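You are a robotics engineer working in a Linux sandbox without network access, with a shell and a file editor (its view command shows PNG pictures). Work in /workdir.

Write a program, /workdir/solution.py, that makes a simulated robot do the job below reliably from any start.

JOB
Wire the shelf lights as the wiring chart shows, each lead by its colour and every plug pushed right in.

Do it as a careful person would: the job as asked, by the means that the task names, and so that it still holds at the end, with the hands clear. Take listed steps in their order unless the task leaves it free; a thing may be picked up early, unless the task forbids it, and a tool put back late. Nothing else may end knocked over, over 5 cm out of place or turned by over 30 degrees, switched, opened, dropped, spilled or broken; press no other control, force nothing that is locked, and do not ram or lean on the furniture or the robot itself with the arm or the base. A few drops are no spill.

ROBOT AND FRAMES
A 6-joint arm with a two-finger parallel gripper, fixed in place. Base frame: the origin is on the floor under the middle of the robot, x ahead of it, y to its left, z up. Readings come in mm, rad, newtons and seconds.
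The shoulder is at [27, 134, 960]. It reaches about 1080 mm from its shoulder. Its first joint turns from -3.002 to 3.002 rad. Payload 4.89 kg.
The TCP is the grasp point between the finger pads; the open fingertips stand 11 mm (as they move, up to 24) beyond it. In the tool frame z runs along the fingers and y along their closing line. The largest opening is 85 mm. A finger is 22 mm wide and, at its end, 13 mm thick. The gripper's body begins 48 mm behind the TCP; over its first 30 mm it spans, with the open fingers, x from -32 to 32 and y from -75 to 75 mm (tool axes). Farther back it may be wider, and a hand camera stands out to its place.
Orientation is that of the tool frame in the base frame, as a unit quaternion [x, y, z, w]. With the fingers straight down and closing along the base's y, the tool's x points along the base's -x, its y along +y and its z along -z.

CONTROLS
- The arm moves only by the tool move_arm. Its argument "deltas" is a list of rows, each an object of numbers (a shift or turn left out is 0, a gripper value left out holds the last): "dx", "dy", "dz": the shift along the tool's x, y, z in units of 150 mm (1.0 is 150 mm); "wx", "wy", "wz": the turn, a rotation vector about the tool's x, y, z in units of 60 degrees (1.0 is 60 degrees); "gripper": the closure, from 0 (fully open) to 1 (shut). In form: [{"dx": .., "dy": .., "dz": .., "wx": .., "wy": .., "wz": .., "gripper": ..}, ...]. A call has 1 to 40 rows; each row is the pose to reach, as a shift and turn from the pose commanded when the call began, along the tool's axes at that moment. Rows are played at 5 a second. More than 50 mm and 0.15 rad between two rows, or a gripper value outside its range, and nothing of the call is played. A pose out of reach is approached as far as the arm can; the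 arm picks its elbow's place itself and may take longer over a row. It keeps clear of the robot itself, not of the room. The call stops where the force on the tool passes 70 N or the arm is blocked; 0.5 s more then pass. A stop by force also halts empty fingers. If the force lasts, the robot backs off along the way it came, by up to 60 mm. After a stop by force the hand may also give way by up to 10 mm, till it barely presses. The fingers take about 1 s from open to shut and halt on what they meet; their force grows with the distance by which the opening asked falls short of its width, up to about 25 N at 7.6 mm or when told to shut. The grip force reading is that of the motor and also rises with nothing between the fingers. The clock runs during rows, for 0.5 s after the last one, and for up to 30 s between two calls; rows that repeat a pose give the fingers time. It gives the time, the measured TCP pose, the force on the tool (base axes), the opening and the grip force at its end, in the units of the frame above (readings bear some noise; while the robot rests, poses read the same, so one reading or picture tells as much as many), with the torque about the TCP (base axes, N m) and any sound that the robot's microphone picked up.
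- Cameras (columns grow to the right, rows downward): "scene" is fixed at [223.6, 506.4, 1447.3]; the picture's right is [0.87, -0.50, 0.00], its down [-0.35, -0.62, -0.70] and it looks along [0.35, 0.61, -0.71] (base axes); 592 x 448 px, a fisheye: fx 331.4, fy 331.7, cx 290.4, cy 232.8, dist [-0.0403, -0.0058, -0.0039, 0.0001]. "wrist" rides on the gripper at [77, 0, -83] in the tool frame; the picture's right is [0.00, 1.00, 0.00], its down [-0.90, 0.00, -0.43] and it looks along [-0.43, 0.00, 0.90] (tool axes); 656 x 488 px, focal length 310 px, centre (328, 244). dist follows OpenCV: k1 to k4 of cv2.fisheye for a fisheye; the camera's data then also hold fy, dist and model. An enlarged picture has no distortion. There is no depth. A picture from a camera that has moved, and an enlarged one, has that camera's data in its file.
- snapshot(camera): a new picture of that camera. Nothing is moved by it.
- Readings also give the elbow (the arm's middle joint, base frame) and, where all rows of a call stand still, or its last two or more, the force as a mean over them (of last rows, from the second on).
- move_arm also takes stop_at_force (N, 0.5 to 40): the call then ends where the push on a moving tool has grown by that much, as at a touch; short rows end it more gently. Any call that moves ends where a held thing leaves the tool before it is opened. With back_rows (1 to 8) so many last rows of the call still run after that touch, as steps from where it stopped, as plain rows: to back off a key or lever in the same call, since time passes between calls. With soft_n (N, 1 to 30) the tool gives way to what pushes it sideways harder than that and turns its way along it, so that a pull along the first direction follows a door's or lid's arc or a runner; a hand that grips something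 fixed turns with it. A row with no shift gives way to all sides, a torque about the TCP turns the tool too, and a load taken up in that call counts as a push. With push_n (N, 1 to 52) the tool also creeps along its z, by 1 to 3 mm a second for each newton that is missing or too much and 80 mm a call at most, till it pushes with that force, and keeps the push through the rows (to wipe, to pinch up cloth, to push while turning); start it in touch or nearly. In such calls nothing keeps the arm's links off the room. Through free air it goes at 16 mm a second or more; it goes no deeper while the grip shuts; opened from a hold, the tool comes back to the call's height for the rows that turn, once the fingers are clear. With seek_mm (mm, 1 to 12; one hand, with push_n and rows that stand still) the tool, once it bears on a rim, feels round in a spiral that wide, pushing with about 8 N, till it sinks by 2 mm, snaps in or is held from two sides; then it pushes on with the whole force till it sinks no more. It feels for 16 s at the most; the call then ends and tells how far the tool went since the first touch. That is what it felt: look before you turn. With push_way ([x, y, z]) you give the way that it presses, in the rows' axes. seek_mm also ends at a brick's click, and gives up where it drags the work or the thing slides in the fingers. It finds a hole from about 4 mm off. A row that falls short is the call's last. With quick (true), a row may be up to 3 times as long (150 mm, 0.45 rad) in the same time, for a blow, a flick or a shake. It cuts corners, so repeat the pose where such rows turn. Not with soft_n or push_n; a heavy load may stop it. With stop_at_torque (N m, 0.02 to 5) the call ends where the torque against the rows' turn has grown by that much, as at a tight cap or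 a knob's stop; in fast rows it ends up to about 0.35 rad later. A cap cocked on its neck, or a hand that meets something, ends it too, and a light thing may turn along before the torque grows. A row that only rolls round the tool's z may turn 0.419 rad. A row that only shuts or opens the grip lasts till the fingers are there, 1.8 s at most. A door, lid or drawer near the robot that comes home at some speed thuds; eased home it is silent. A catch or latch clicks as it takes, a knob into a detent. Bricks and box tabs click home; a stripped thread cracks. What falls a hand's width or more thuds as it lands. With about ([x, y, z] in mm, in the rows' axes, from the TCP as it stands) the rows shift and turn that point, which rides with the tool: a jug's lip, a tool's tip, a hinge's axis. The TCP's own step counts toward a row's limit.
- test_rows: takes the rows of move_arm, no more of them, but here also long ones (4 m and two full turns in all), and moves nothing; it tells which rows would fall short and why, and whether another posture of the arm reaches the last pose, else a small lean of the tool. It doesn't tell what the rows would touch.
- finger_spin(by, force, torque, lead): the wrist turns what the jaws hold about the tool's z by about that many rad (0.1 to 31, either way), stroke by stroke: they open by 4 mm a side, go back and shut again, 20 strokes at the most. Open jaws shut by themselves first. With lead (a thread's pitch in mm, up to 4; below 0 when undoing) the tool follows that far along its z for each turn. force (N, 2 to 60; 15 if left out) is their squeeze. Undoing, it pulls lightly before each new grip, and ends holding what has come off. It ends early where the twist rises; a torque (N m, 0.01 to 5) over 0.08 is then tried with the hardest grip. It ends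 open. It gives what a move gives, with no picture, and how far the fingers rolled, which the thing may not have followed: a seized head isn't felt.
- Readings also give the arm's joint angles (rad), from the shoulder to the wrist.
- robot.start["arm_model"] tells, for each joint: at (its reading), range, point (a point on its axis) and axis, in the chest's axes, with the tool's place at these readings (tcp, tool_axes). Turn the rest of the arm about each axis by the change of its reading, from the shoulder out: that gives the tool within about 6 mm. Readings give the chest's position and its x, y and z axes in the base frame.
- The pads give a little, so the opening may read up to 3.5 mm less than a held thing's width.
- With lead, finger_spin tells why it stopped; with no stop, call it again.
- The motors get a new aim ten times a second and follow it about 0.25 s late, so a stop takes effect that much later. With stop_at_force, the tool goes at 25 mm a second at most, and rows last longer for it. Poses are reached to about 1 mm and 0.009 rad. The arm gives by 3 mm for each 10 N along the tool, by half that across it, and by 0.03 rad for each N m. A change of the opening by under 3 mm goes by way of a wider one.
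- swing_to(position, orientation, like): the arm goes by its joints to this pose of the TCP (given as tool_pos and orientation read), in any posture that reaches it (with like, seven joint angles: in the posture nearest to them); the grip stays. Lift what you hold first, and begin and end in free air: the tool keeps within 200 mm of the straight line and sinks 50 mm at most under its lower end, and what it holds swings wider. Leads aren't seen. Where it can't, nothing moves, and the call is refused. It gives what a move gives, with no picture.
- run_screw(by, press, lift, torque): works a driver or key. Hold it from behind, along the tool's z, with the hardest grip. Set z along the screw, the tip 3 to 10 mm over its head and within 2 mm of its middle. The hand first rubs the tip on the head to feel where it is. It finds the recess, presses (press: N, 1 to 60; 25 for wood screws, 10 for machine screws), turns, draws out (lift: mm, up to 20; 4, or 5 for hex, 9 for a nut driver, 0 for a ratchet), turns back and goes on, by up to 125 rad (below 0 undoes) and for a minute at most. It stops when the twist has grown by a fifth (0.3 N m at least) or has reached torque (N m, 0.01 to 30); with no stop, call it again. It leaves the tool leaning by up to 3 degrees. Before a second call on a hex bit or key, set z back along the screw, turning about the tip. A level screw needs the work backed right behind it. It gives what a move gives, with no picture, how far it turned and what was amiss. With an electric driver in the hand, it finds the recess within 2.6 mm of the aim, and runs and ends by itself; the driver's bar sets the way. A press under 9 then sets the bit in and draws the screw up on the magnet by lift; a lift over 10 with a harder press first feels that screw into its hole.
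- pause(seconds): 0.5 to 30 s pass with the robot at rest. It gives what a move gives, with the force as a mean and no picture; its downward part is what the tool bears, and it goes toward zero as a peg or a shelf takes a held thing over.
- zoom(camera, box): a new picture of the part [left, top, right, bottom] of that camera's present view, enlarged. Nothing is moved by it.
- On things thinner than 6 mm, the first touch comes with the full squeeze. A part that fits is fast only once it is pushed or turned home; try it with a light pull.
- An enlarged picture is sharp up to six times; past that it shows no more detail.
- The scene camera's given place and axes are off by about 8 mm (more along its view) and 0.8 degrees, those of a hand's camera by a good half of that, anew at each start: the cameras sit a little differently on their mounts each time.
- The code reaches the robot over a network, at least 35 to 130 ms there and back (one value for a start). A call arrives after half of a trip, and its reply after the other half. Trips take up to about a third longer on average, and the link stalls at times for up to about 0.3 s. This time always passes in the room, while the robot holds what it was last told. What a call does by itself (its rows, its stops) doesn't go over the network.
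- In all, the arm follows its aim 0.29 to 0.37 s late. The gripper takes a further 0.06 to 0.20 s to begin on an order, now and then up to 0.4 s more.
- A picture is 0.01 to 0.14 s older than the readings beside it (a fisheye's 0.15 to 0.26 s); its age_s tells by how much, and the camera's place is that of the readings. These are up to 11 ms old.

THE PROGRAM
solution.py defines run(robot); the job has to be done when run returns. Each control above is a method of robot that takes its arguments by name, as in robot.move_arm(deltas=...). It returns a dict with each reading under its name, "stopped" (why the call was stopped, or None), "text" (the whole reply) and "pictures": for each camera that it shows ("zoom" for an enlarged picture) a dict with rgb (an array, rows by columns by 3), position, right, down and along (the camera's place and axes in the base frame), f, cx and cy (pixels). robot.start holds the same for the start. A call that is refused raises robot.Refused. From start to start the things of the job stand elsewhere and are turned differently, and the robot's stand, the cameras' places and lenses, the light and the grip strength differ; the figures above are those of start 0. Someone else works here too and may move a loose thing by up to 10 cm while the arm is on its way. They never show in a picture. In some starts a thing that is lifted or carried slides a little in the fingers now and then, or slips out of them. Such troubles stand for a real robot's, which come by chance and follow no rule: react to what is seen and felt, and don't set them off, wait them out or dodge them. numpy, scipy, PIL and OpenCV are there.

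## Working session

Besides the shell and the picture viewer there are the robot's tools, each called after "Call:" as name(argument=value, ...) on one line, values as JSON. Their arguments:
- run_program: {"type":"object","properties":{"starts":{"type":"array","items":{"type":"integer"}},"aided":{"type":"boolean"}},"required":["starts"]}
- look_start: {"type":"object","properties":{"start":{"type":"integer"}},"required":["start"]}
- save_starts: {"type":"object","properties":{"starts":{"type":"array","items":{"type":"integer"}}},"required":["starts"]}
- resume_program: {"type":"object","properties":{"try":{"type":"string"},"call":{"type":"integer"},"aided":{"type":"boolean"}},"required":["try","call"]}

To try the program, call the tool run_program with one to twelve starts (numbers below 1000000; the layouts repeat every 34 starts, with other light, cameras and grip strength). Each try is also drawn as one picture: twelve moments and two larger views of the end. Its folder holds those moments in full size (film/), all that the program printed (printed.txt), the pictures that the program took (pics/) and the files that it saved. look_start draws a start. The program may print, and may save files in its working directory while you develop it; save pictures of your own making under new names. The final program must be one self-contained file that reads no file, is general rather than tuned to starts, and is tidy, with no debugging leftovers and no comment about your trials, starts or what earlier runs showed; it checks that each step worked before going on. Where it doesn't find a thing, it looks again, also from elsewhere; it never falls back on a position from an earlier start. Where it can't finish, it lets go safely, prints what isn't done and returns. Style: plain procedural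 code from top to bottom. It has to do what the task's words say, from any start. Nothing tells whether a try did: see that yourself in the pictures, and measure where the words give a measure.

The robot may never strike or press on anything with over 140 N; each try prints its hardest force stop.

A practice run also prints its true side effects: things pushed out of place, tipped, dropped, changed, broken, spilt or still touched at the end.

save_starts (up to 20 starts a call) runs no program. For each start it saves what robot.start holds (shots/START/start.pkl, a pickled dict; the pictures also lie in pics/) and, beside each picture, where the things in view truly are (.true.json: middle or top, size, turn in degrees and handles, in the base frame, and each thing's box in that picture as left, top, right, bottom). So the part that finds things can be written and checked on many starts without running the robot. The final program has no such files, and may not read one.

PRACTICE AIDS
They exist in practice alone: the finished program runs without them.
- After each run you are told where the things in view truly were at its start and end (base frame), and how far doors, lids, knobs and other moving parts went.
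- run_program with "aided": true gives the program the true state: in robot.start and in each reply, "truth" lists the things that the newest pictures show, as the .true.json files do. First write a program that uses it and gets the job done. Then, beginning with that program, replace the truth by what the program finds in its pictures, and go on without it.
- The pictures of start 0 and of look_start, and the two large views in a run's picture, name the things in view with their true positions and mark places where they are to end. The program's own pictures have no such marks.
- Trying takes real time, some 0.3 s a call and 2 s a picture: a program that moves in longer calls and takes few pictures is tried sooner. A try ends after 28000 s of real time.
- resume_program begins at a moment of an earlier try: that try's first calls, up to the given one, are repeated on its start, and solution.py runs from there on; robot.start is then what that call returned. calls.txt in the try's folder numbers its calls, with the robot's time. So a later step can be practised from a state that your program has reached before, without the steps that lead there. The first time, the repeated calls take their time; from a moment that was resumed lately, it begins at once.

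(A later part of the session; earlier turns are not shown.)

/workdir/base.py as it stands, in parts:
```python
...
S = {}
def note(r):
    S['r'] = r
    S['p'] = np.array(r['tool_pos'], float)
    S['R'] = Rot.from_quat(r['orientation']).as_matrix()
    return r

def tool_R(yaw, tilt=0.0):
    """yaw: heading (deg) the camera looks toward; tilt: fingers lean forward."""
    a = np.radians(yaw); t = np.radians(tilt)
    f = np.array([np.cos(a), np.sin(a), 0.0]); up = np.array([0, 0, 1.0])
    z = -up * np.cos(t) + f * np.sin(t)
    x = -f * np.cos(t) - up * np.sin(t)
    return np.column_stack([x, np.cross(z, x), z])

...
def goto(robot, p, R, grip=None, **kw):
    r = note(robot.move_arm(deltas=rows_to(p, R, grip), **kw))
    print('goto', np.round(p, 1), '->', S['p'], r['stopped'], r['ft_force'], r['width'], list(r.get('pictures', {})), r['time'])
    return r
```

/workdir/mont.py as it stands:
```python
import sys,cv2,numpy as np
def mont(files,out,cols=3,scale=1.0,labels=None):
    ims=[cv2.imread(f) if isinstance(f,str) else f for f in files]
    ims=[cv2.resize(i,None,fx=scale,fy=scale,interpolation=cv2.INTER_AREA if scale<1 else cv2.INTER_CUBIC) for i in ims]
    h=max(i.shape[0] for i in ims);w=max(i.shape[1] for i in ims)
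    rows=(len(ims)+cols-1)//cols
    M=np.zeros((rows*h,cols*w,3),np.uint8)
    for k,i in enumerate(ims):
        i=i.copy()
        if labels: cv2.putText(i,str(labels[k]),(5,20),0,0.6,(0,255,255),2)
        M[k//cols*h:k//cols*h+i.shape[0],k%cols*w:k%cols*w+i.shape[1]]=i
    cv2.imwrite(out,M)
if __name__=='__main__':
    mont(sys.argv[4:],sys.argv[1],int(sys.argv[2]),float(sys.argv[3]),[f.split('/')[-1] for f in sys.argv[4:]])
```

View /workdir/v/a.png

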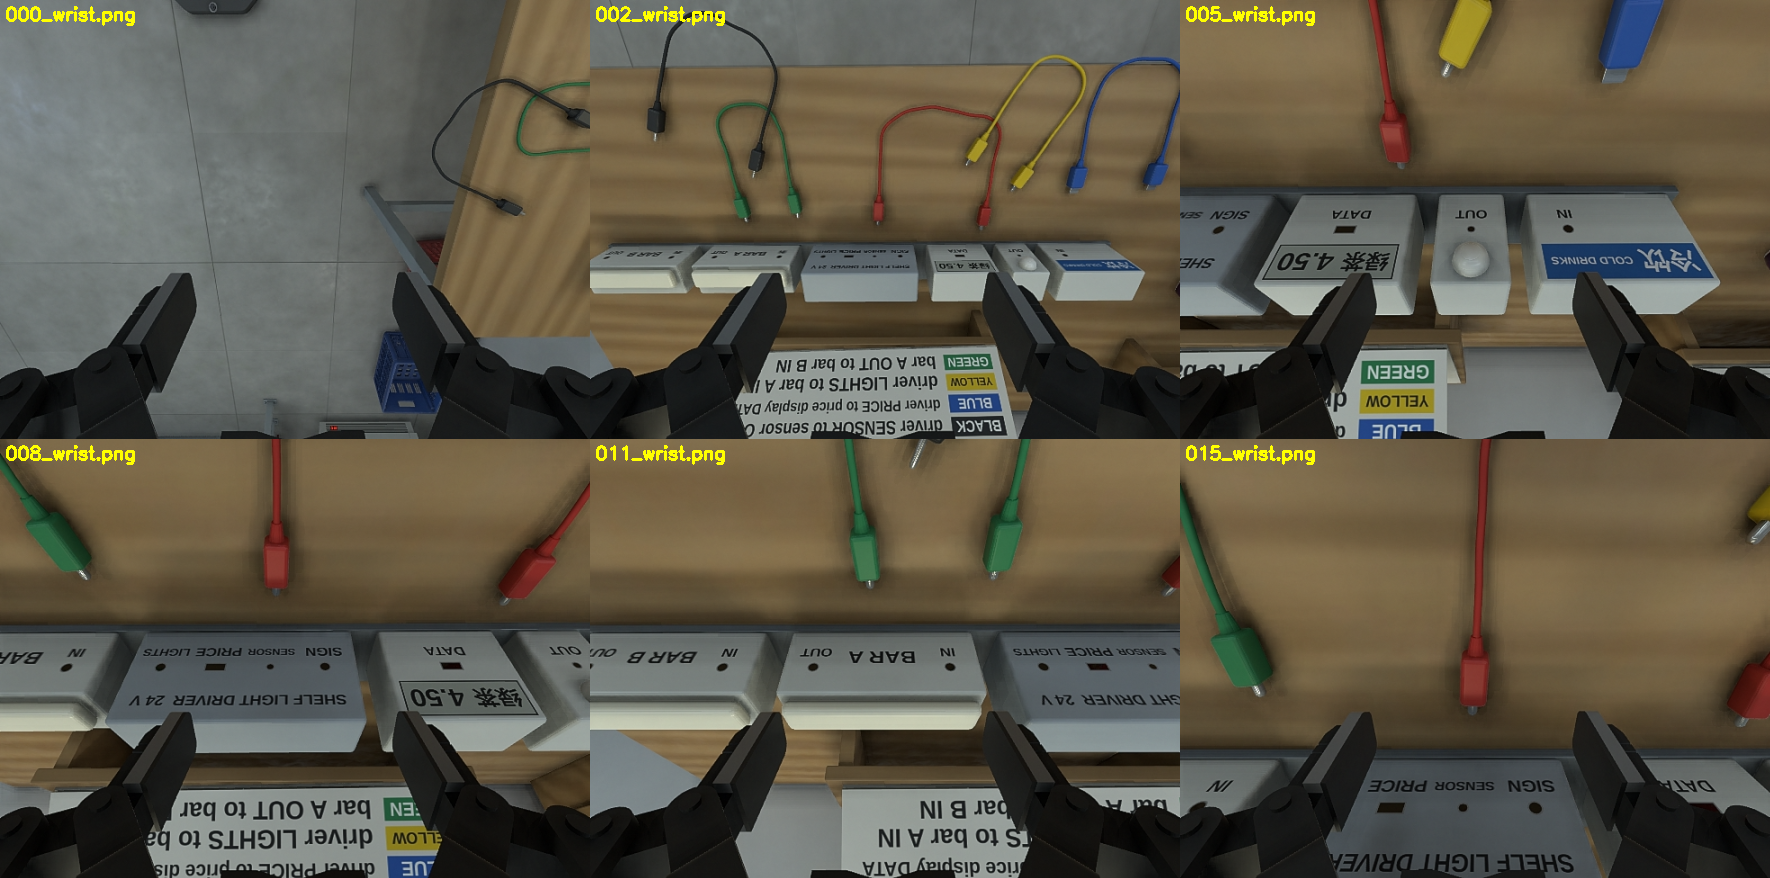

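```bash
cd /workdir; python3 -c "
from mont import *
import glob
fs=sorted(glob.glob('runs/004_start0/pics/*zoom.png'))[::-1]
ims=[cv2.rotate(cv2.imread(f),cv2.ROTATE_180) for f in fs][::-1]
mont(ims,'v/a.png',3,1.0)"; cat runs/004_start0/pics/008_wrist.json; cat runs/004_start0/calls.txt | cut -c1-200
```

```text
{"position": [300.5, 595.4, 903.8], "right": [-1.0, -0.0044, 0.003], "down": [-0.0005, 0.6365, 0.7713], "along": [-0.0054, 0.7713, -0.6365], "f": 310.4, "cx": 328.0, "cy": 244.0, "age_s": 0.017}1 3.3 s move_arm
2 3.4 s snapshot
3 5.5 s move_arm
4 5.5 s snapshot
5 5.6 s zoom
6 7.4 s move_arm
7 7.4 s snapshot
8 7.5 s zoom
9 9.4 s move_arm
10 9.4 s snapshot
11 9.5 s zoom
12 11.2 s move_arm
13 11.3 s snapshot
```

View /workdir/v/a.png

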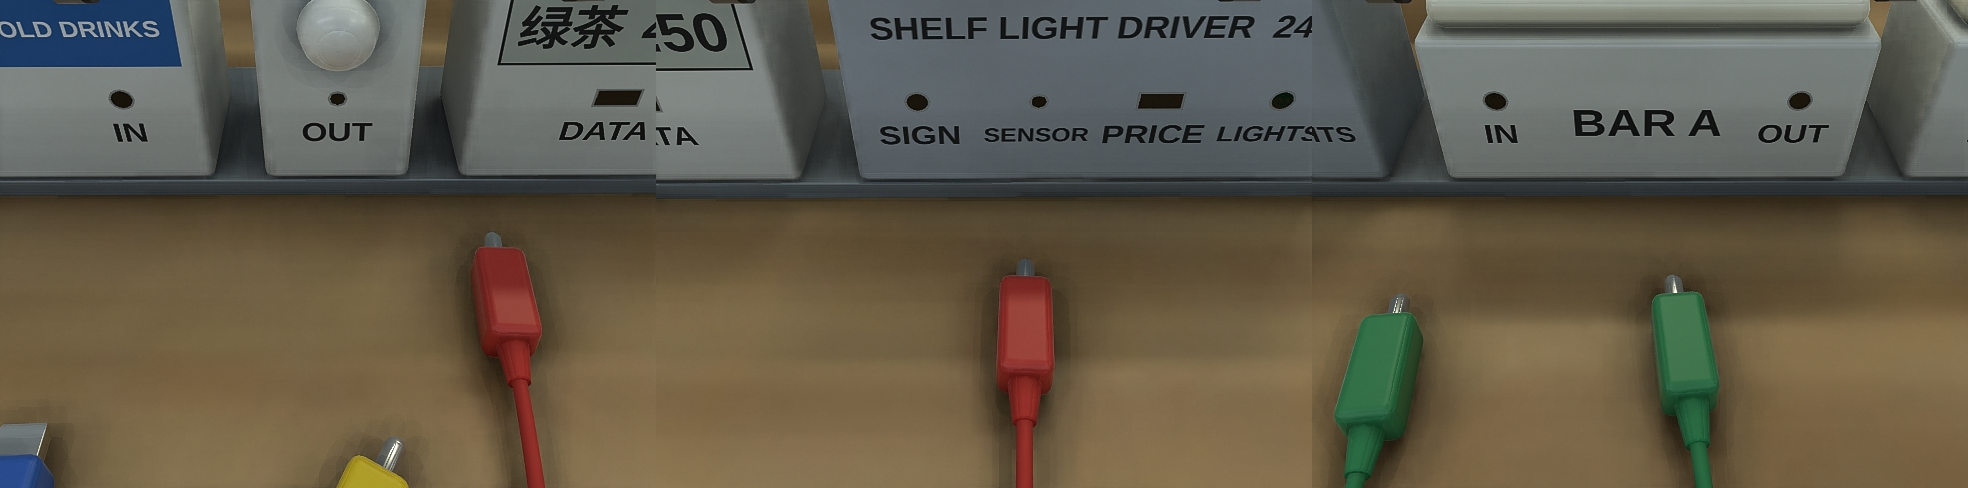

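```bash
cd /workdir; python3 -c "
import pickle,numpy as np
from scipy.spatial.transform import Rotation as Rot
for i in range(0,34,5):
    d=pickle.load(open(f'shots/{i}/start.pkl','rb')); w=d['pictures']['wrist']
    R=Rot.from_quat(d['orientation']).as_matrix()
    print(np.round(R.T@(w['position']-d['tool_pos']),1), np.round(R.T@w['along'],4), np.round(R.T@w['right'],4),w['f'],w['cx'],w['cy'], d['arm_model']['range'][-1])
"
cat base.py > solution.py; cat >> solution.py <<'E'

def run(robot):
    note(robot.start)
    log=[]
    def shot(box=None):
        r=robot.snapshot(camera='wrist') if box is None else robot.zoom(camera='wrist',box=box)
        pic=list(r['pictures'].values())[0]
        log.append(dict(pic=pic,p=S['p'],R=S['R']))
    goto(robot,[350,350,1200],tool_R(45,15)); shot()
    goto(robot,[330,620,1000],tool_R(90,35)); shot(); shot([164,200,492,444])
    goto(robot,[330,640,930],tool_R(90,25)); shot()
    for x in (60,200,340,480,620):
        goto(robot,[x,700,840],tool_R(90,30)); shot()
    for x,yaw,tilt,y,z in ((300,120,30,700,840),(300,60,30,700,840),(300,90,0,720,850),(300,90,45,700,830),(100,50,35,720,830),(540,130,35,720,830),(330,150,10,730,860),(330,30,10,730,860)):
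        goto(robot,[x,y,z],tool_R(yaw,tilt)); shot()
    goto(robot,[60,690,830],tool_R(30,45)); shot();shot([164,100,492,344])
    goto(robot,[300,690,830],tool_R(90,25))
    for d in ([0,0,0],[0,0,0],[1,0,0],[1,0,0],[1,1,0],[1,1,1],[5,1,1],[5,1,1]):
        goto(robot,np.array([300,690,830])+d,tool_R(90,25))
    pickle.dump(log,open('log.pkl','wb'))
E
```

```text
[ 76.4  -0.1 -83.6] [-4.311e-01  8.000e-04  9.023e-01] [ 1.e-04  1.e+00 -8.e-04] 310.4 328.0 244.0 [-3.05433, 3.05433]
[ 77.2   0.8 -83.6] [-4.303e-01  6.000e-04  9.026e-01] [-1.e-04  1.e+00 -7.e-04] 310.4 328.0 244.0 [-3.05433, 3.05433]
[ 77.1   1.  -83.8] [-4.293e-01 -4.000e-04  9.031e-01] [-1.1e-03  1.0e+00 -1.0e-04] 310.4 328.0 244.0 [-3.05433, 3.05433]
[ 77.3  -0.3 -83.8] [-4.331e-01  7.000e-04  9.014e-01] [ 0.e+00  1.e+00 -8.e-04] 310.4 328.0 244.0 [-3.05433, 3.05433]
[ 75.    0.7 -80.1] [-4.296e-01 -9.000e-04  9.030e-01] [-1.0e-04  1.0e+00  1.1e-03] 310.4 328.0 244.0 [-3.05433, 3.05433]
[ 76.4   0.6 -84.4] [-4.309e-01 -2.000e-04  9.024e-01] [-2.e-04  1.e+00  1.e-04] 310.4 328.0 244.0 [-3.05433, 3.05433]
[ 77.1   0.9 -84.1] [-4.301e-01  9.000e-04  9.028e-01] [-5.0e-04  1.0e+00 -1.3e-03] 310.4 328.0 244.0 [-3.05433, 3.05433]
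```

Call:
run_program(starts=[0])

```text
start 0: the program ran to its end; ended at 46 s after 45 calls; force stops 1, the hardest at 70 N; side effects: none; picture: runs/005_start0/film.png
truly, at the start (base frame, mm): red lead middle [224.0, 592.0, 743.0]; red plug middle [150.0, 699.0, 747.0], turned -3.0 degrees; red plug middle [310.0, 690.0, 747.0], turned -3.0 degrees; black lead middle [500.0, 495.0, 740.0]; black plug middle [479.0, 614.0, 748.0], turned -23.0 degrees; black plug middle [600.0, 561.0, 747.0], turned -23.0 degrees; blue lead middle [-26.0, 542.0, 743.0]; blue plug middle [-84.0, 635.0, 747.0], turned 2.0 degrees; blue plug middle [26.0, 640.0, 747.0], turned 2.0 degrees; yellow lead middle [95.0, 540.0, 743.0]; yellow plug middle [104.0, 639.0, 747.0], turned -29.0 degrees; yellow plug middle [175.0, 600.0, 747.0], turned -29.0 degrees; green lead middle [481.0, 590.0, 743.0]; green plug middle [434.0, 677.0, 747.0], turned 5.0 degrees; green plug middle [514.0, 683.0, 747.0], turned 5.0 degrees
truly, at the end (base frame, mm): red lead middle [224.0, 592.0, 743.0]; red plug middle [150.0, 699.0, 747.0], turned -3.0 degrees; red plug middle [310.0, 690.0, 747.0], turned -3.0 degrees; black lead middle [500.0, 495.0, 740.0]; black plug middle [479.0, 614.0, 748.0], turned -23.0 degrees; black plug middle [600.0, 561.0, 747.0], turned -23.0 degrees; blue lead middle [-26.0, 542.0, 743.0]; blue plug middle [-84.0, 635.0, 747.0], turned 2.0 degrees; blue plug middle [26.0, 640.0, 747.0], turned 2.0 degrees; yellow lead middle [95.0, 540.0, 743.0]; yellow plug middle [104.0, 639.0, 747.0], turned -29.0 degrees; yellow plug middle [175.0, 600.0, 747.0], turned -29.0 degrees; green lead middle [481.0, 590.0, 743.0]; green plug middle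 [434.0, 677.0, 747.0], turned 5.0 degrees; green plug middle [514.0, 683.0, 747.0], turned 5.0 degrees; wiring chart middle [335.0, 990.0, 953.0], turned 2.0 degrees
goto [ 350  350 1200] -> [ 350.3  350.1 1199.2] None [0.2, -0.9, 0.4] 85.1 [] 2.2
goto [ 330  620 1000] -> [ 330.8  620.6 1000.5] None [-0.1, 0.1, 1.1] 85.1 [] 4.7
goto [330 640 930] -> [329.3 641.3 930.8] None [-0.2, -0.3, 0.7] 85.1 [] 5.9
goto [ 60 700 840] -> [ 60.9 699.4 840. ] None [0.1, 0.8, -0.5] 85.1 [] 8.1
goto [200 700 840] -> [199.1 700.2 840.4] None [1.1, 0.0, -1.4] 85.1 [] 9.7
goto [340 700 840] -> [339.8 699.7 840.6] None [0.6, -0.1, 0.1] 85.1 [] 11.3
goto [480 700 840] -> [479.7 700.7 840.2] None [-0.1, 0.3, -0.1] 85.1 [] 12.9
goto [620 700 840] -> [620.  699.9 839.9] None [0.4, -0.3, -0.3] 85.1 [] 14.7
goto [300 700 840] -> [299.3 698.9 841.1] None [-0.5, -0.2, -0.3] 85.1 [] 17.0
goto [300 700 840] -> [301.7 700.5 840. ] None [0.6, 0.7, 0.0] 85.1 [] 19.4
goto [300 720 850] -> [299.4 720.5 849.7] None [0.0, 0.4, 0.6] 85.1 [] 21.4
goto [300 700 830] -> [300.3 699.5 830.4] None [-0.6, -0.7, -0.3] 85.1 [] 23.4
goto [100 720 830] -> [100.7 720.2 830.4] None [2.2, -1.2, 1.0] 85.5 [] 25.4
goto [540 720 830] -> [150.3 719.8 834.7] stopped in row 4: the force on the tool passed its limit at 70 N (the readings are from after the stop); the commanded pose is now the measured one [1.0, -1.4, 2.1] 85.4 [] 26.7
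goto [330 730 860] -> [329.7 728.6 860.5] None [0.7, -0.8, -1.2] 85.4 [] 29.9
goto [330 730 860] -> [329.6 731.  859.7] None [-0.2, -0.3, 0.3] 85.4 [] 33.6
goto [ 60 690 830] -> [ 59.6 689.9 830.6] None [1.0, -0.7, 0.0] 85.4 [] 35.8
goto [300 690 830] -> [300.8 689.5 829.7] None [-0.1, 0.3, 0.7] 85.4 [] 38.5
goto [300 690 830] -> [299.6 690.2 830.3] None [0.8, 0.1, 0.3] 85.4 [] 39.4
goto [300 690 830] -> [299.7 690.1 830.2] None [0.5, -0.9, 0.0] 85.4 [] 40.3
goto [301 690 830] -> [301.9 689.9 830.2] None [-0.6, -0.5, 0.3] 85.4 [] 41.2
goto [301 690 830] -> [301.  690.2 830.4] None [1.3, 0.4, 0.0] 85.4 [] 42.2
goto [301 691 830] -> [301.3 691.1 829.1] None [0.6, 0.2, -0.8] 85.4 [] 43.1
goto [301 691 831] -> [300.  690.4 831.6] None [-0.7, 0.3, 0.0] 85.4 [] 44.0
goto [305 691 831] -> [305.  691.  830.5] None [-0.5, 0.3, 0.1] 85.4 [] 45.0
goto [305 691 831] -> [305.1 691.1 831.8] None [0.6, -0.4, -0.2] 85.4 [] 45.9
```

```bash
cd /workdir; python3 -c "
from mont import *
import pickle
L=pickle.load(open('runs/005_start0/log.pkl','rb'))
ims=[cv2.rotate(l['pic']['rgb'][...,::-1].copy(),cv2.ROTATE_180) for l in L]
mont(ims,'v/a.png',5,0.6,list(range(len(ims))))"
```

```text
(no output)
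```

View /workdir/v/a.png

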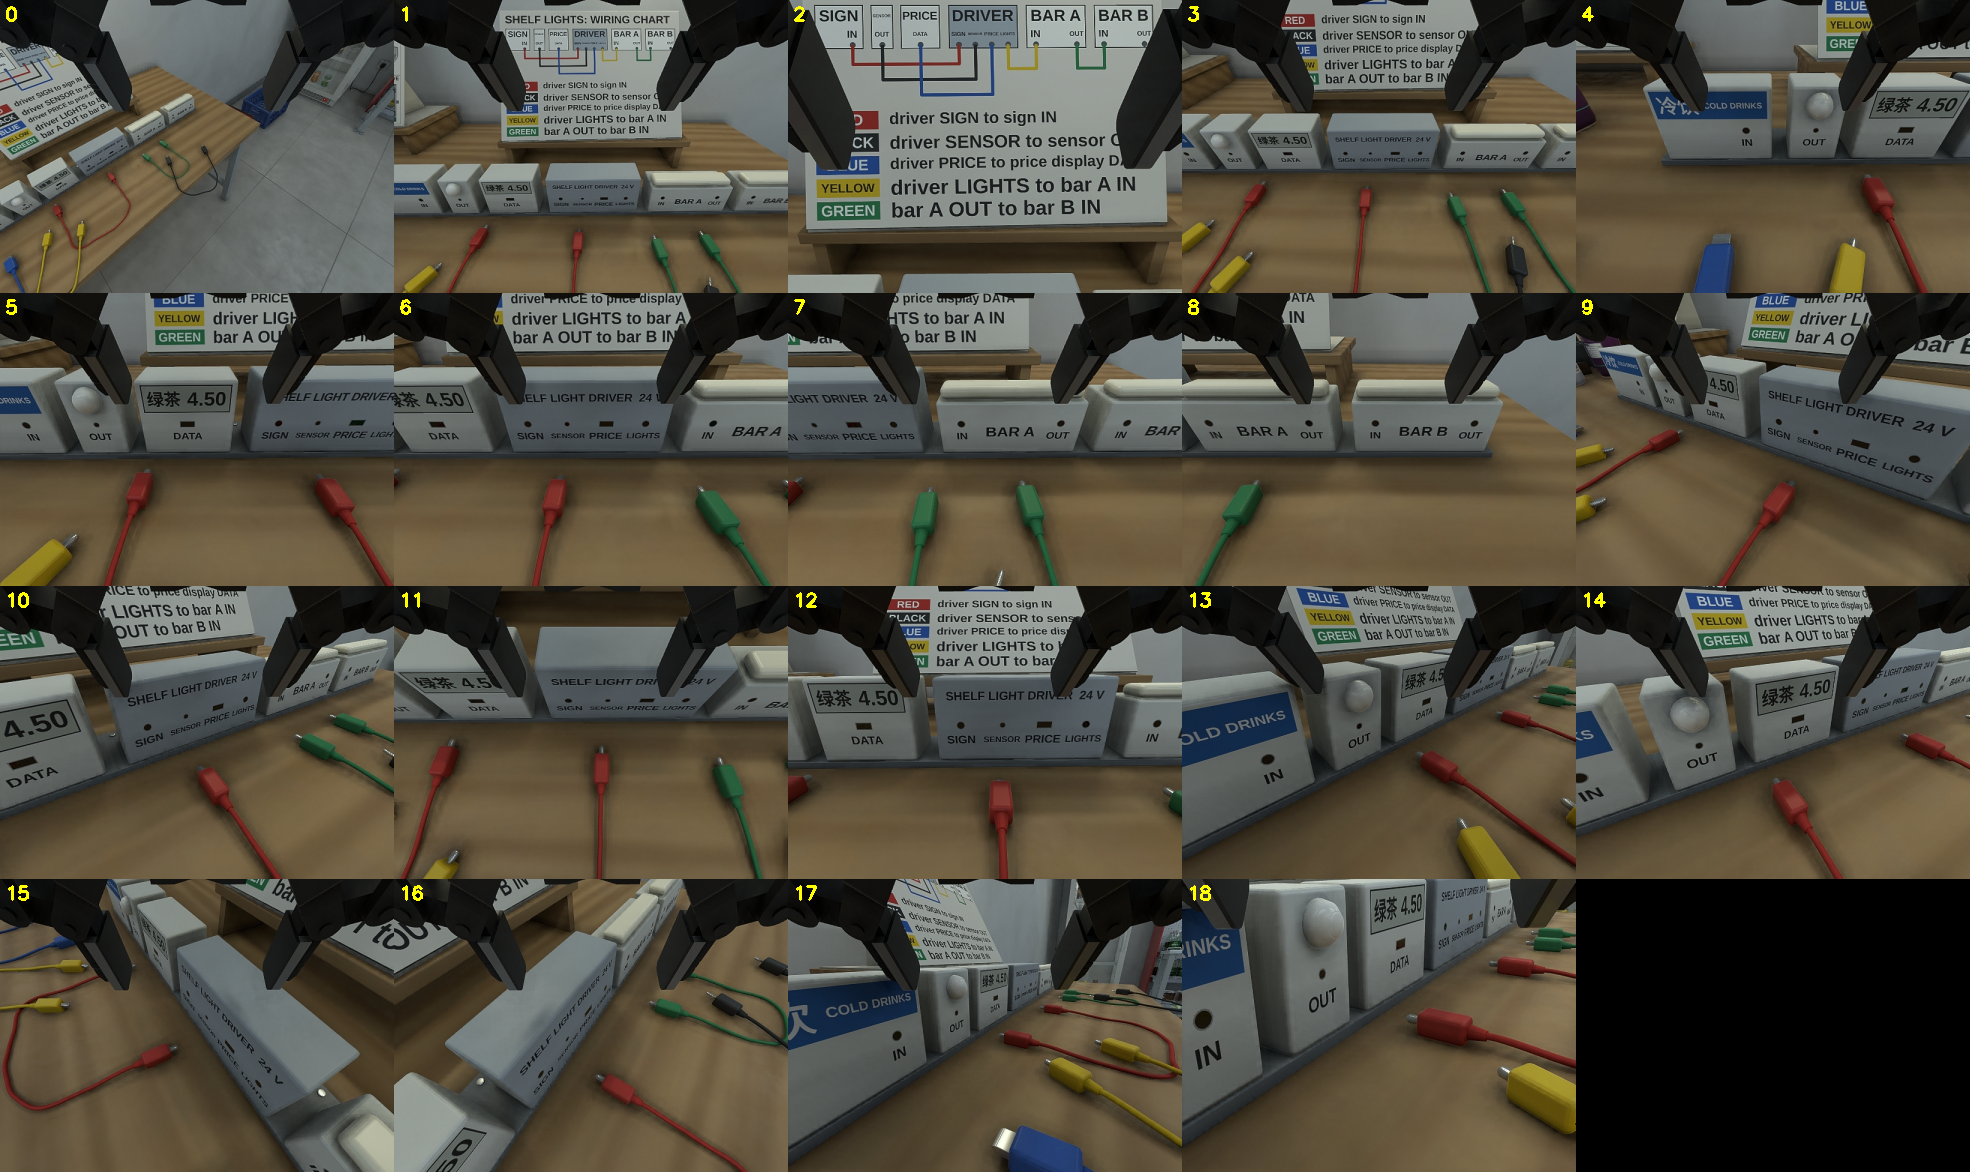

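```bash
cd /workdir; cat > geo.py <<'E'
import numpy as np, cv2, pickle
from scipy.spatial.transform import Rotation as Rot
from scipy.optimize import least_squares
def camRt(pic,cal=np.zeros(6)):
    R=np.column_stack([pic['right'],pic['down'],pic['along']]).astype(float)
    U,_,Vt=np.linalg.svd(R); R=U@Vt
    return R@Rot.from_rotvec(cal[3:6]).as_matrix(), pic['position']+R@cal[:3]
def proj(pic,P,cal=np.zeros(6),fs=1.0,k1=0.0):
    R,t=camRt(pic,cal); Q=(np.atleast_2d(P)-t)@R
    xy=Q[:,:2]/Q[:,2:]
    xy=xy*(1+k1*(xy**2).sum(1,keepdims=True))
    return xy*pic['f']*fs+[pic['cx'],pic['cy']]
def ray(pic,uv,cal=np.zeros(6)):
    R,t=camRt(pic,cal); uv=np.atleast_2d(uv)
    d=np.column_stack([(uv-[pic['cx'],pic['cy']])/pic['f'],np.ones(len(uv))])@R.T
    return t,d
def blobs(pic):
    g=pic['rgb'].astype(np.float32).mean(2)
    k=int(31*pic['f']/310)|1
    bg=cv2.morphologyEx(cv2.GaussianBlur(g,(0,0),1.0),cv2.MORPH_CLOSE,np.ones((k,k),np.uint8))
    m=(g<0.55*bg).astype(np.uint8)
    n,lab,st,c=cv2.connectedComponentsWithStats(m)
    out=[]
    for i in range(1,n):
        x,y,w,h,a=st[i]
        if a<8 or a>3000: continue
        ys,xs=np.nonzero(lab[y:y+h,x:x+w]==i)
        C=np.cov(np.vstack([xs,ys]))+np.eye(2)/12
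        fill=a/(4*np.pi*np.sqrt(np.linalg.det(C)))
        if fill>0.9: out.append((c[i][0],c[i][1],a,fill))
    return np.array(out)
E
python3 - <<'E'
from geo import *
L=pickle.load(open('runs/005_start0/log.pkl','rb'))
for i in range(4,9):
    pic=L[i]['pic']; b=blobs(pic)
    t,d=ray(pic,b[:,:2]); 
    P=t+d*((775-t[2])/d[:,2:])
    print(i,[(np.round(x[:3]).astype(int).tolist(),np.round(p[:2]).tolist()) for x,p in zip(b,P) if 205<x[1]<285 and x[2]>25])
E
```

```text
4 [([292, 213, 31], [79.0, 709.0]), ([337, 213, 29], [57.0, 709.0]), ([377, 250, 29], [33.0, 742.0]), ([372, 270, 90], [33.0, 765.0]), ([105, 271, 207], [206.0, 767.0]), ([256, 270, 45], [108.0, 766.0])]
5 [([545, 263, 1954], [64.0, 759.0]), ([612, 267, 94], [19.0, 763.0]), ([343, 269, 207], [190.0, 766.0]), ([494, 267, 43], [93.0, 764.0]), ([60, 271, 204], [373.0, 767.0]), ([191, 270, 83], [288.0, 766.0]), ([126, 270, 42], [330.0, 767.0])]
6 [([14, 223, 29], [502.0, 718.0]), ([277, 222, 34], [366.0, 717.0]), ([124, 270, 89], [472.0, 767.0]), ([236, 269, 86], [399.0, 766.0]), ([302, 269, 197], [357.0, 766.0]), ([432, 269, 85], [273.0, 765.0]), ([583, 268, 208], [176.0, 763.0]), ([367, 269, 39], [315.0, 765.0])]
7 [([330, 222, 53], [479.0, 717.0]), ([386, 221, 39], [450.0, 717.0]), ([487, 221, 29], [399.0, 716.0]), ([521, 220, 70], [382.0, 716.0]), ([201, 270, 89], [562.0, 766.0]), ([367, 269, 91], [456.0, 765.0]), ([479, 268, 83], [384.0, 764.0]), ([546, 268, 184], [342.0, 764.0]), ([612, 267, 40], [300.0, 764.0]), ([90, 271, 93], [634.0, 767.0])]
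8 [([393, 213, 61], [589.0, 709.0]), ([382, 215, 62], [594.0, 711.0]), ([347, 223, 33], [611.0, 717.0]), ([580, 223, 63], [493.0, 716.0]), ([340, 250, 30], [614.0, 743.0]), ([168, 270, 86], [725.0, 767.0]), ([333, 270, 89], [618.0, 766.0]), ([444, 270, 92], [547.0, 765.0]), ([611, 271, 95], [441.0, 764.0])]
```

```bash
cd /workdir; cat >> geo.py <<'E'
def refine(pic,uv,rad):
    """sub-pixel centroid of a dark hole"""
    g=pic['rgb'].astype(np.float32).mean(2)
    x0,y0=int(round(uv[0])),int(round(uv[1])); r=int(rad)
    if x0-r<0 or y0-r<0 or x0+r>=g.shape[1] or y0+r>=g.shape[0]: return None
    w=g[y0-r:y0+r+1,x0-r:x0+r+1]
    bg=np.percentile(w,75); lo=w[r-1:r+2,r-1:r+2].min()
    m=(w<(bg+lo)/2).astype(np.uint8)
    n,lab=cv2.connectedComponents(m)
    if lab[r,r]==0: return None
    m=cv2.dilate((lab==lab[r,r]).astype(np.uint8),np.ones((3,3),np.uint8))
    lo=np.median(w[cv2.erode(m,np.ones((5,5),np.uint8))>0]) if cv2.erode(m,np.ones((5,5),np.uint8)).any() else lo
    a=np.clip((bg-w)/(bg-lo)*1.4-0.2,0,1)*m
    ys,xs=np.mgrid[-r:r+1,-r:r+1]
    return np.array([x0+(a*xs).sum()/a.sum(),y0+(a*ys).sum()/a.sum()]),a.sum()
E
cat > ba0.py <<'E'
from geo import *
L=pickle.load(open('runs/005_start0/log.pkl','rb'))
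B=[blobs(l['pic']) for l in L]
# triangulate first from frontal views
from collections import defaultdict
seeds={0:[(4,372,270),(5,612,267)],1:[(4,256,270),(5,494,267)],2:[(4,105,271),(5,343,269)],3:[(5,191,270),(6,432,269)],4:[(5,126,270),(6,367,269)],5:[(5,60,271),(6,302,269)],6:[(6,236,269),(7,479,268)],7:[(6,124,270),(7,367,269)],8:[(7,201,270),(8,444,270)],9:[(7,90,271),(8,333,270)]}
P=[]
for k,v in seeds.items():
    A=np.zeros((3,3));b=np.zeros(3)
    for i,u,w in v:
        t,d=ray(L[i]['pic'],[u,w]); d=d[0]/np.linalg.norm(d); M=np.eye(3)-np.outer(d,d);A+=M;b+=M@t
    P.append(np.linalg.solve(A,b))
P.append(P[-1]+P[8]-P[7]); P=np.array(P); print(P.round(1))
x=np.r_[np.zeros(8),P.ravel()]
for tol in (7,6,3,2):
    obs=[]
    for i,l in enumerate(L):
        if i in(0,2,15,16): continue
        uv=proj(l['pic'],x[8:].reshape(-1,3),x[:6])
        for k in range(11):
            d=np.linalg.norm(B[i][:,:2]-uv[k],axis=1); j=d.argmin()
            if d[j]<tol*l['pic']['f']/310 and B[i][j,2]>15:
                r=refine(l['pic'],B[i][j,:2],np.sqrt(B[i][j,2])*1.3+3)
                if r: obs.append((i,k,r[0],r[1]))
    def res(x,free=False):
        Pp=x[8:].reshape(-1,3)
        return np.concatenate([(proj(L[i]['pic'],Pp[k],x[:6],1+x[6],x[7])[0]-uv)*310/L[i]['pic']['f'] for i,k,uv,a in obs]+[x[6:8]*W])
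    W=1e4
    s=least_squares(res,x,loss='soft_l1',f_scale=0.3,x_scale='jac'); x=s.x
    print(len(obs),np.sqrt(np.mean(s.fun**2)),x[:8].round(4))
W=0.01
s2=least_squares(res,x,loss='soft_l1',f_scale=0.3,x_scale='jac'); print('free f,k1',np.sqrt(np.mean(s2.fun**2)),s2.x[:8].round(4))
for xx in (x,s2.x):
    P=xx[8:].reshape(-1,3); u=P[-1]-P[0];u[2]=0;u/=np.linalg.norm(u); v=np.array([-u[1],u[0],0])
    print(P[0],np.degrees(np.arctan2(u[1],u[0])));print(np.c_[(P-P[0])@u,(P-P[0])@v,P[:,2]].round(2).T)
r=s2.fun[:-2].reshape(-1,2)
for i in sorted(set(o[0] for o in obs)):
    m=[n for n,o in enumerate(obs) if o[0]==i]; print(i,len(m),r[m].mean(0).round(2),r[m].std(0).round(2))
pickle.dump(s2.x,open('ba0.pkl','wb'))
E
python3 ba0.py
```

```text
[[ 36.1 747.5 784.9]
 [103.3 748.7 784.1]
 [191.  748.7 784.9]
 [279.3 749.  784.5]
 [317.2 749.3 784.3]
 [355.1 748.9 784.8]
 [393.2 748.  784.7]
 [457.8 748.4 785.1]
 [553.8 748.5 784.8]
 [618.1 748.8 785.1]
 [714.1 748.9 784.7]]
79 0.2198739353497131 [ 7.1130e-01 -3.3930e-01 -1.0534e+00 -2.0000e-04 -2.1000e-03  4.9000e-03
 -0.0000e+00 -0.0000e+00]
79 0.2198738613042335 [ 7.1130e-01 -3.3930e-01 -1.0534e+00 -2.0000e-04 -2.1000e-03  4.9000e-03
 -0.0000e+00 -0.0000e+00]
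79 0.2198739252200737 [ 7.1130e-01 -3.3930e-01 -1.0534e+00 -2.0000e-04 -2.1000e-03  4.9000e-03
 -0.0000e+00 -0.0000e+00]
79 0.21987388210331513 [ 7.1130e-01 -3.3930e-01 -1.0534e+00 -2.0000e-04 -2.1000e-03  4.9000e-03
 -0.0000e+00 -0.0000e+00]
free f,k1 0.21907207417686553 [ 6.748e-01 -3.697e-01 -8.482e-01 -2.000e-04 -2.000e-03  4.900e-03
 -9.000e-04 -5.000e-04]
[ 35.609882   747.55886495 785.00660873] -114.4179653043139
[[   0.    -27.82  -64.02 -100.37 -115.88 -131.68 -147.32 -174.28 -214.03
  -240.52 5100.36]
 [   0.     61.57  141.33  221.57  256.18  290.78  325.36  384.58  471.94
   530.18   -0.  ]
 [ 785.01  785.03  784.97  785.05  785.14  785.14  785.2   785.23  785.17
   785.19 3437.36]]
[ 35.63187576 747.46118616 785.01950087] -120.91825631504308
[[ 0.0000000e+00 -3.4690000e+01 -7.9670000e+01 -1.2488000e+02
  -1.4419000e+02 -1.6380000e+02 -1.8326000e+02 -2.1674000e+02
  -2.6613000e+02 -2.9901000e+02  5.5193827e+05]
 [ 0.0000000e+00  5.7980000e+01  1.3310000e+02  2.0872000e+02
   2.4136000e+02  2.7394000e+02  3.0653000e+02  3.6232000e+02
   4.4464000e+02  4.9951000e+02  0.0000000e+00]
 [ 7.8502000e+02  7.8500000e+02  7.8495000e+02  7.8502000e+02
   7.8513000e+02  7.8513000e+02  7.8518000e+02  7.8523000e+02
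   7.8517000e+02  7.8520000e+02  2.7111095e+05]]
1 7 [ 0.28 -0.15] [0.06 0.14]
3 7 [0.03 0.17] [0.07 0.05]
4 3 [0.06 0.04] [0.06 0.02]
5 6 [-0.09  0.04] [0.12 0.07]
6 6 [ 0.49 -0.04] [0.13 0.04]
7 6 [-0.12  0.08] [0.06 0.07]
8 4 [-0.   -0.15] [0.02 0.09]
9 6 [-0.44 -0.05] [0.3  0.09]
10 6 [-0.06  0.09] [0.2  0.05]
11 6 [ 0.24 -0.07] [0.08 0.09]
12 6 [-0.11  0.01] [0.13 0.09]
13 3 [ 0.19 -0.33] [0.07 0.04]
14 6 [0.03 0.28] [0.08 0.1 ]
17 3 [-0.18  0.04] [0.13 0.03]
18 4 [-0.28 -0.25] [0.04 0.03]
```

```bash
cd /workdir; python3 - <<'E'
from geo import *
L=pickle.load(open('runs/005_start0/log.pkl','rb')); x=pickle.load(open('ba0.pkl','rb')); cal=x[:6]
P=x[8:].reshape(-1,3)[:10]; u=P[-1]-P[0];u[2]=0;u/=np.linalg.norm(u); v=np.array([-u[1],u[0],0]); print(np.c_[(P-P[0])@u,(P-P[0])@v,P[:,2]].round(2).T,P[0],u)
def rect(pic,O,a,b,w,h,s):
    gx,gy=np.meshgrid(np.arange(w*s)/s,np.arange(h*s)/s)
    Q=O+gx[...,None]*a+gy[...,None]*b
    uv=proj(pic,Q.reshape(-1,3),cal).reshape(*gx.shape,2).astype(np.float32)
    return cv2.remap(pic['rgb'][...,::-1].copy(),uv[...,0],uv[...,1],cv2.INTER_CUBIC)
Z=np.array([0,0,1.])
rows=[]
for i,u0 in ((4,-110),(6,200),(8,400)):
    O=P[0]+u*u0; O[2]=850
    im=rect(L[i]['pic'],O,u,-Z,320,120,4)
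    for k in range(0,320,10):
        cv2.line(im,(k*4,470),(k*4,480),(0,255,255),1)
        if k%20==0: cv2.putText(im,str(k+u0),(k*4-10,465),0,0.4,(0,255,255))
    for k in range(0,120,10):
        cv2.line(im,(0,k*4),(10,k*4),(0,255,255),1);cv2.putText(im,str(850-k),(12,k*4+4),0,0.4,(0,255,255))
    rows.append(im)
cv2.imwrite('v/a.png',np.vstack(rows))
# dome
for i in (4,5,13,14,17,18):
    print(i,proj(L[i]['pic'],P[1]+[0,0,22],cal).round(1))
cv2.imwrite('v/b.png',np.hstack([cv2.rotate(L[i]['pic']['rgb'][...,::-1].copy(),cv2.ROTATE_180) for i in (18,14)]))
E
```

```text
[[ 0.0000e+00  6.7560e+01  1.5512e+02  2.4322e+02  2.8114e+02  3.1918e+02
   3.5713e+02  4.2220e+02  5.1820e+02  5.8216e+02]
 [ 0.0000e+00 -2.0000e-02 -0.0000e+00 -5.0000e-02 -2.5000e-01 -1.6000e-01
  -2.0000e-01 -1.3000e-01 -4.0000e-02 -0.0000e+00]
 [ 7.8502e+02  7.8500e+02  7.8495e+02  7.8502e+02  7.8513e+02  7.8513e+02
   7.8518e+02  7.8523e+02  7.8517e+02  7.8520e+02]] [ 35.63187576 747.46118616 785.01950087] [ 9.99999975e-01 -2.25765202e-04  0.00000000e+00]
4 [[250.3 305.9]]
5 [[507.3 303.2]]
13 [[363.  296.7]]
14 [[462.2 267.1]]
17 [[376.7 300.9]]
18 [[425.4 402. ]]
```

View /workdir/v/a.png

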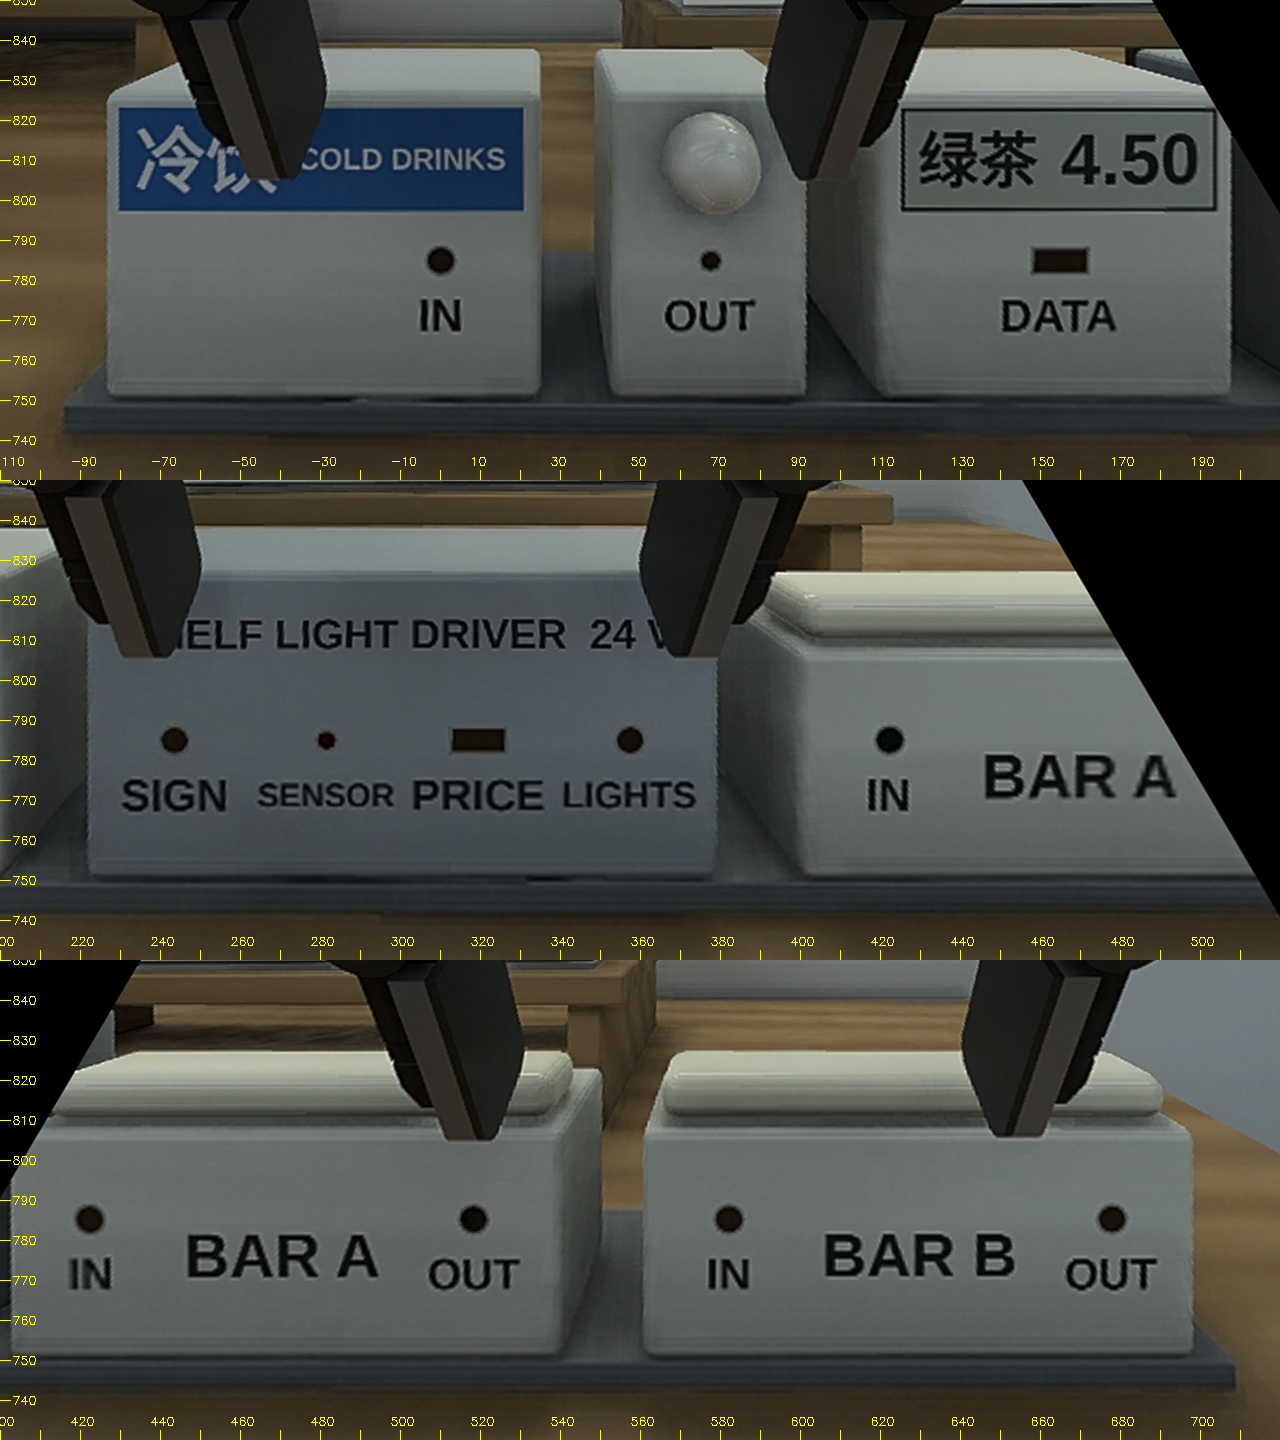

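View /workdir/v/b.png

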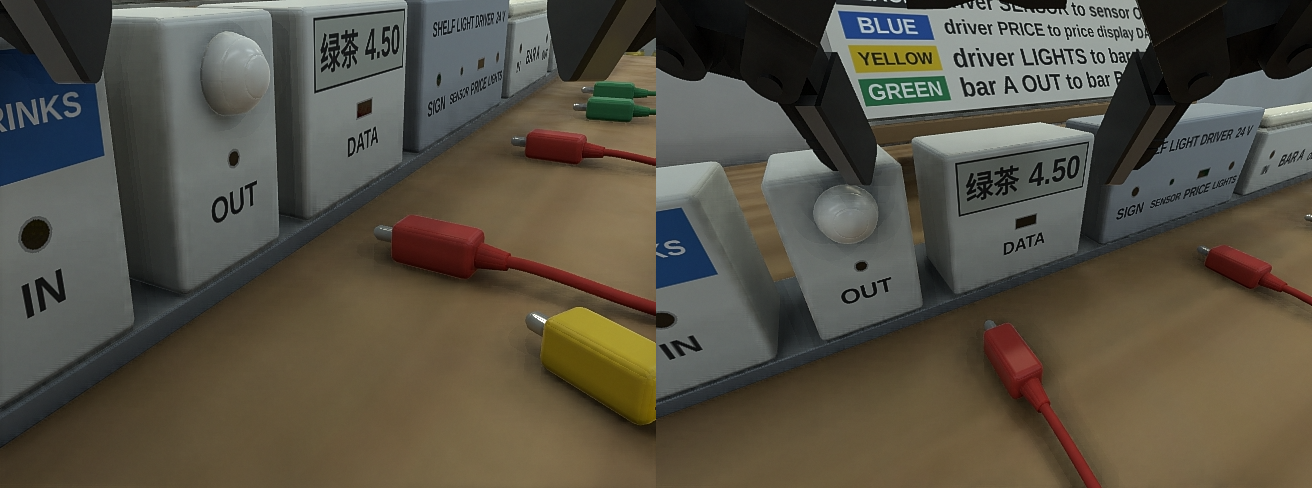

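```bash
cd /workdir; cat base.py > solution.py; cat >> solution.py <<'E'

def run(robot):
    note(robot.start)
    log=[]
    def shot(box=None):
        r=robot.snapshot(camera='wrist') if box is None else robot.zoom(camera='wrist',box=box)
        pic=list(r['pictures'].values())[0]
        log.append(dict(pic=pic,p=S['p'],R=S['R'],w=S['r']['width']))
        return pic
    def zoomat(P,k):
        pic=shot(); Q=np.array(P)-pic['position']; z=Q@pic['along']
        u=pic['cx']+pic['f']*(Q@pic['right'])/z; v=pic['cy']+pic['f']*(Q@pic['down'])/z
        u=np.clip(u,328/k,656-328/k); v=np.clip(v,244/k,488-244/k)
        shot([int(u-328/k),int(v-244/k),int(u+328/k),int(v+244/k)])
    goto(robot,[300,550,950],tool_R(90,10))
    for P,h in (([26,640,747.5],92),([600,561,747.5],67),([175,600,747.5],61)):
        P=np.array(P); f=np.array([np.cos(np.radians(h)),np.sin(np.radians(h)),0])
        goto(robot,P+[0,0,90]+f*40,tool_R(h,-10)); zoomat(P,4)
        R=tool_R(h+70,30)
        goto(robot,P+[0,0,60],R); zoomat(P,4)
        goto(robot,P+[0,0,120],R)
    # repeatability
    goto(robot,[380,620,800],tool_R(90,0))
    for i in range(4):
        note(robot.move_arm(deltas=[{}])); print('zero',S['p'],S['r']['orientation'])
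    for i in range(2):
        note(robot.move_arm(deltas=[{}]*5)); print('zero5',S['p'],S['r']['orientation'])
    for i in range(2):
        note(robot.pause(seconds=1)); print('pause',S['p'],S['r']['orientation'])
    for i in range(5):
        note(robot.move_arm(deltas=[{'dy':0.3/150}])); print('small',S['p'],S['r']['orientation'])
    for g in (0.3,0.5,0.6,0.7,0.82,1.0,0.82):
        note(robot.move_arm(deltas=[{'gripper':g}])); print('grip',g,S['r']['width'],S['r']['finger_force'],S['r']['time'])
    shot()
    for g,t in ((0.82,0),(0.62,0),(0.82,22)):
        goto(robot,[380,620,780],tool_R(90,t),g)
        goto(robot,[380,620,750],tool_R(90,t),g,stop_at_force=3)
        print(S['r']['text'])
    goto(robot,[380,620,800],tool_R(90,22),0.6)
    R=tool_R(87,22); P=np.array([310,690,747.5]); f=np.array([np.cos(np.radians(87)),np.sin(np.radians(87)),0])
    G=P-f*3-R[:,2]*12
    goto(robot,G+[0,0,40],R); zoomat(P,4)
    goto(robot,G+[0,0,8],R); goto(robot,G,R,stop_at_force=4);zoomat(P,4)
    note(robot.move_arm(deltas=[{'gripper':1}])); print(S['r']['text']); zoomat(P,4)
    goto(robot,G+[0,0,40],R); zoomat(P+[0,0,40],4)
    pickle.dump(log,open('log.pkl','wb'))
E
```

```text
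(no output)
```

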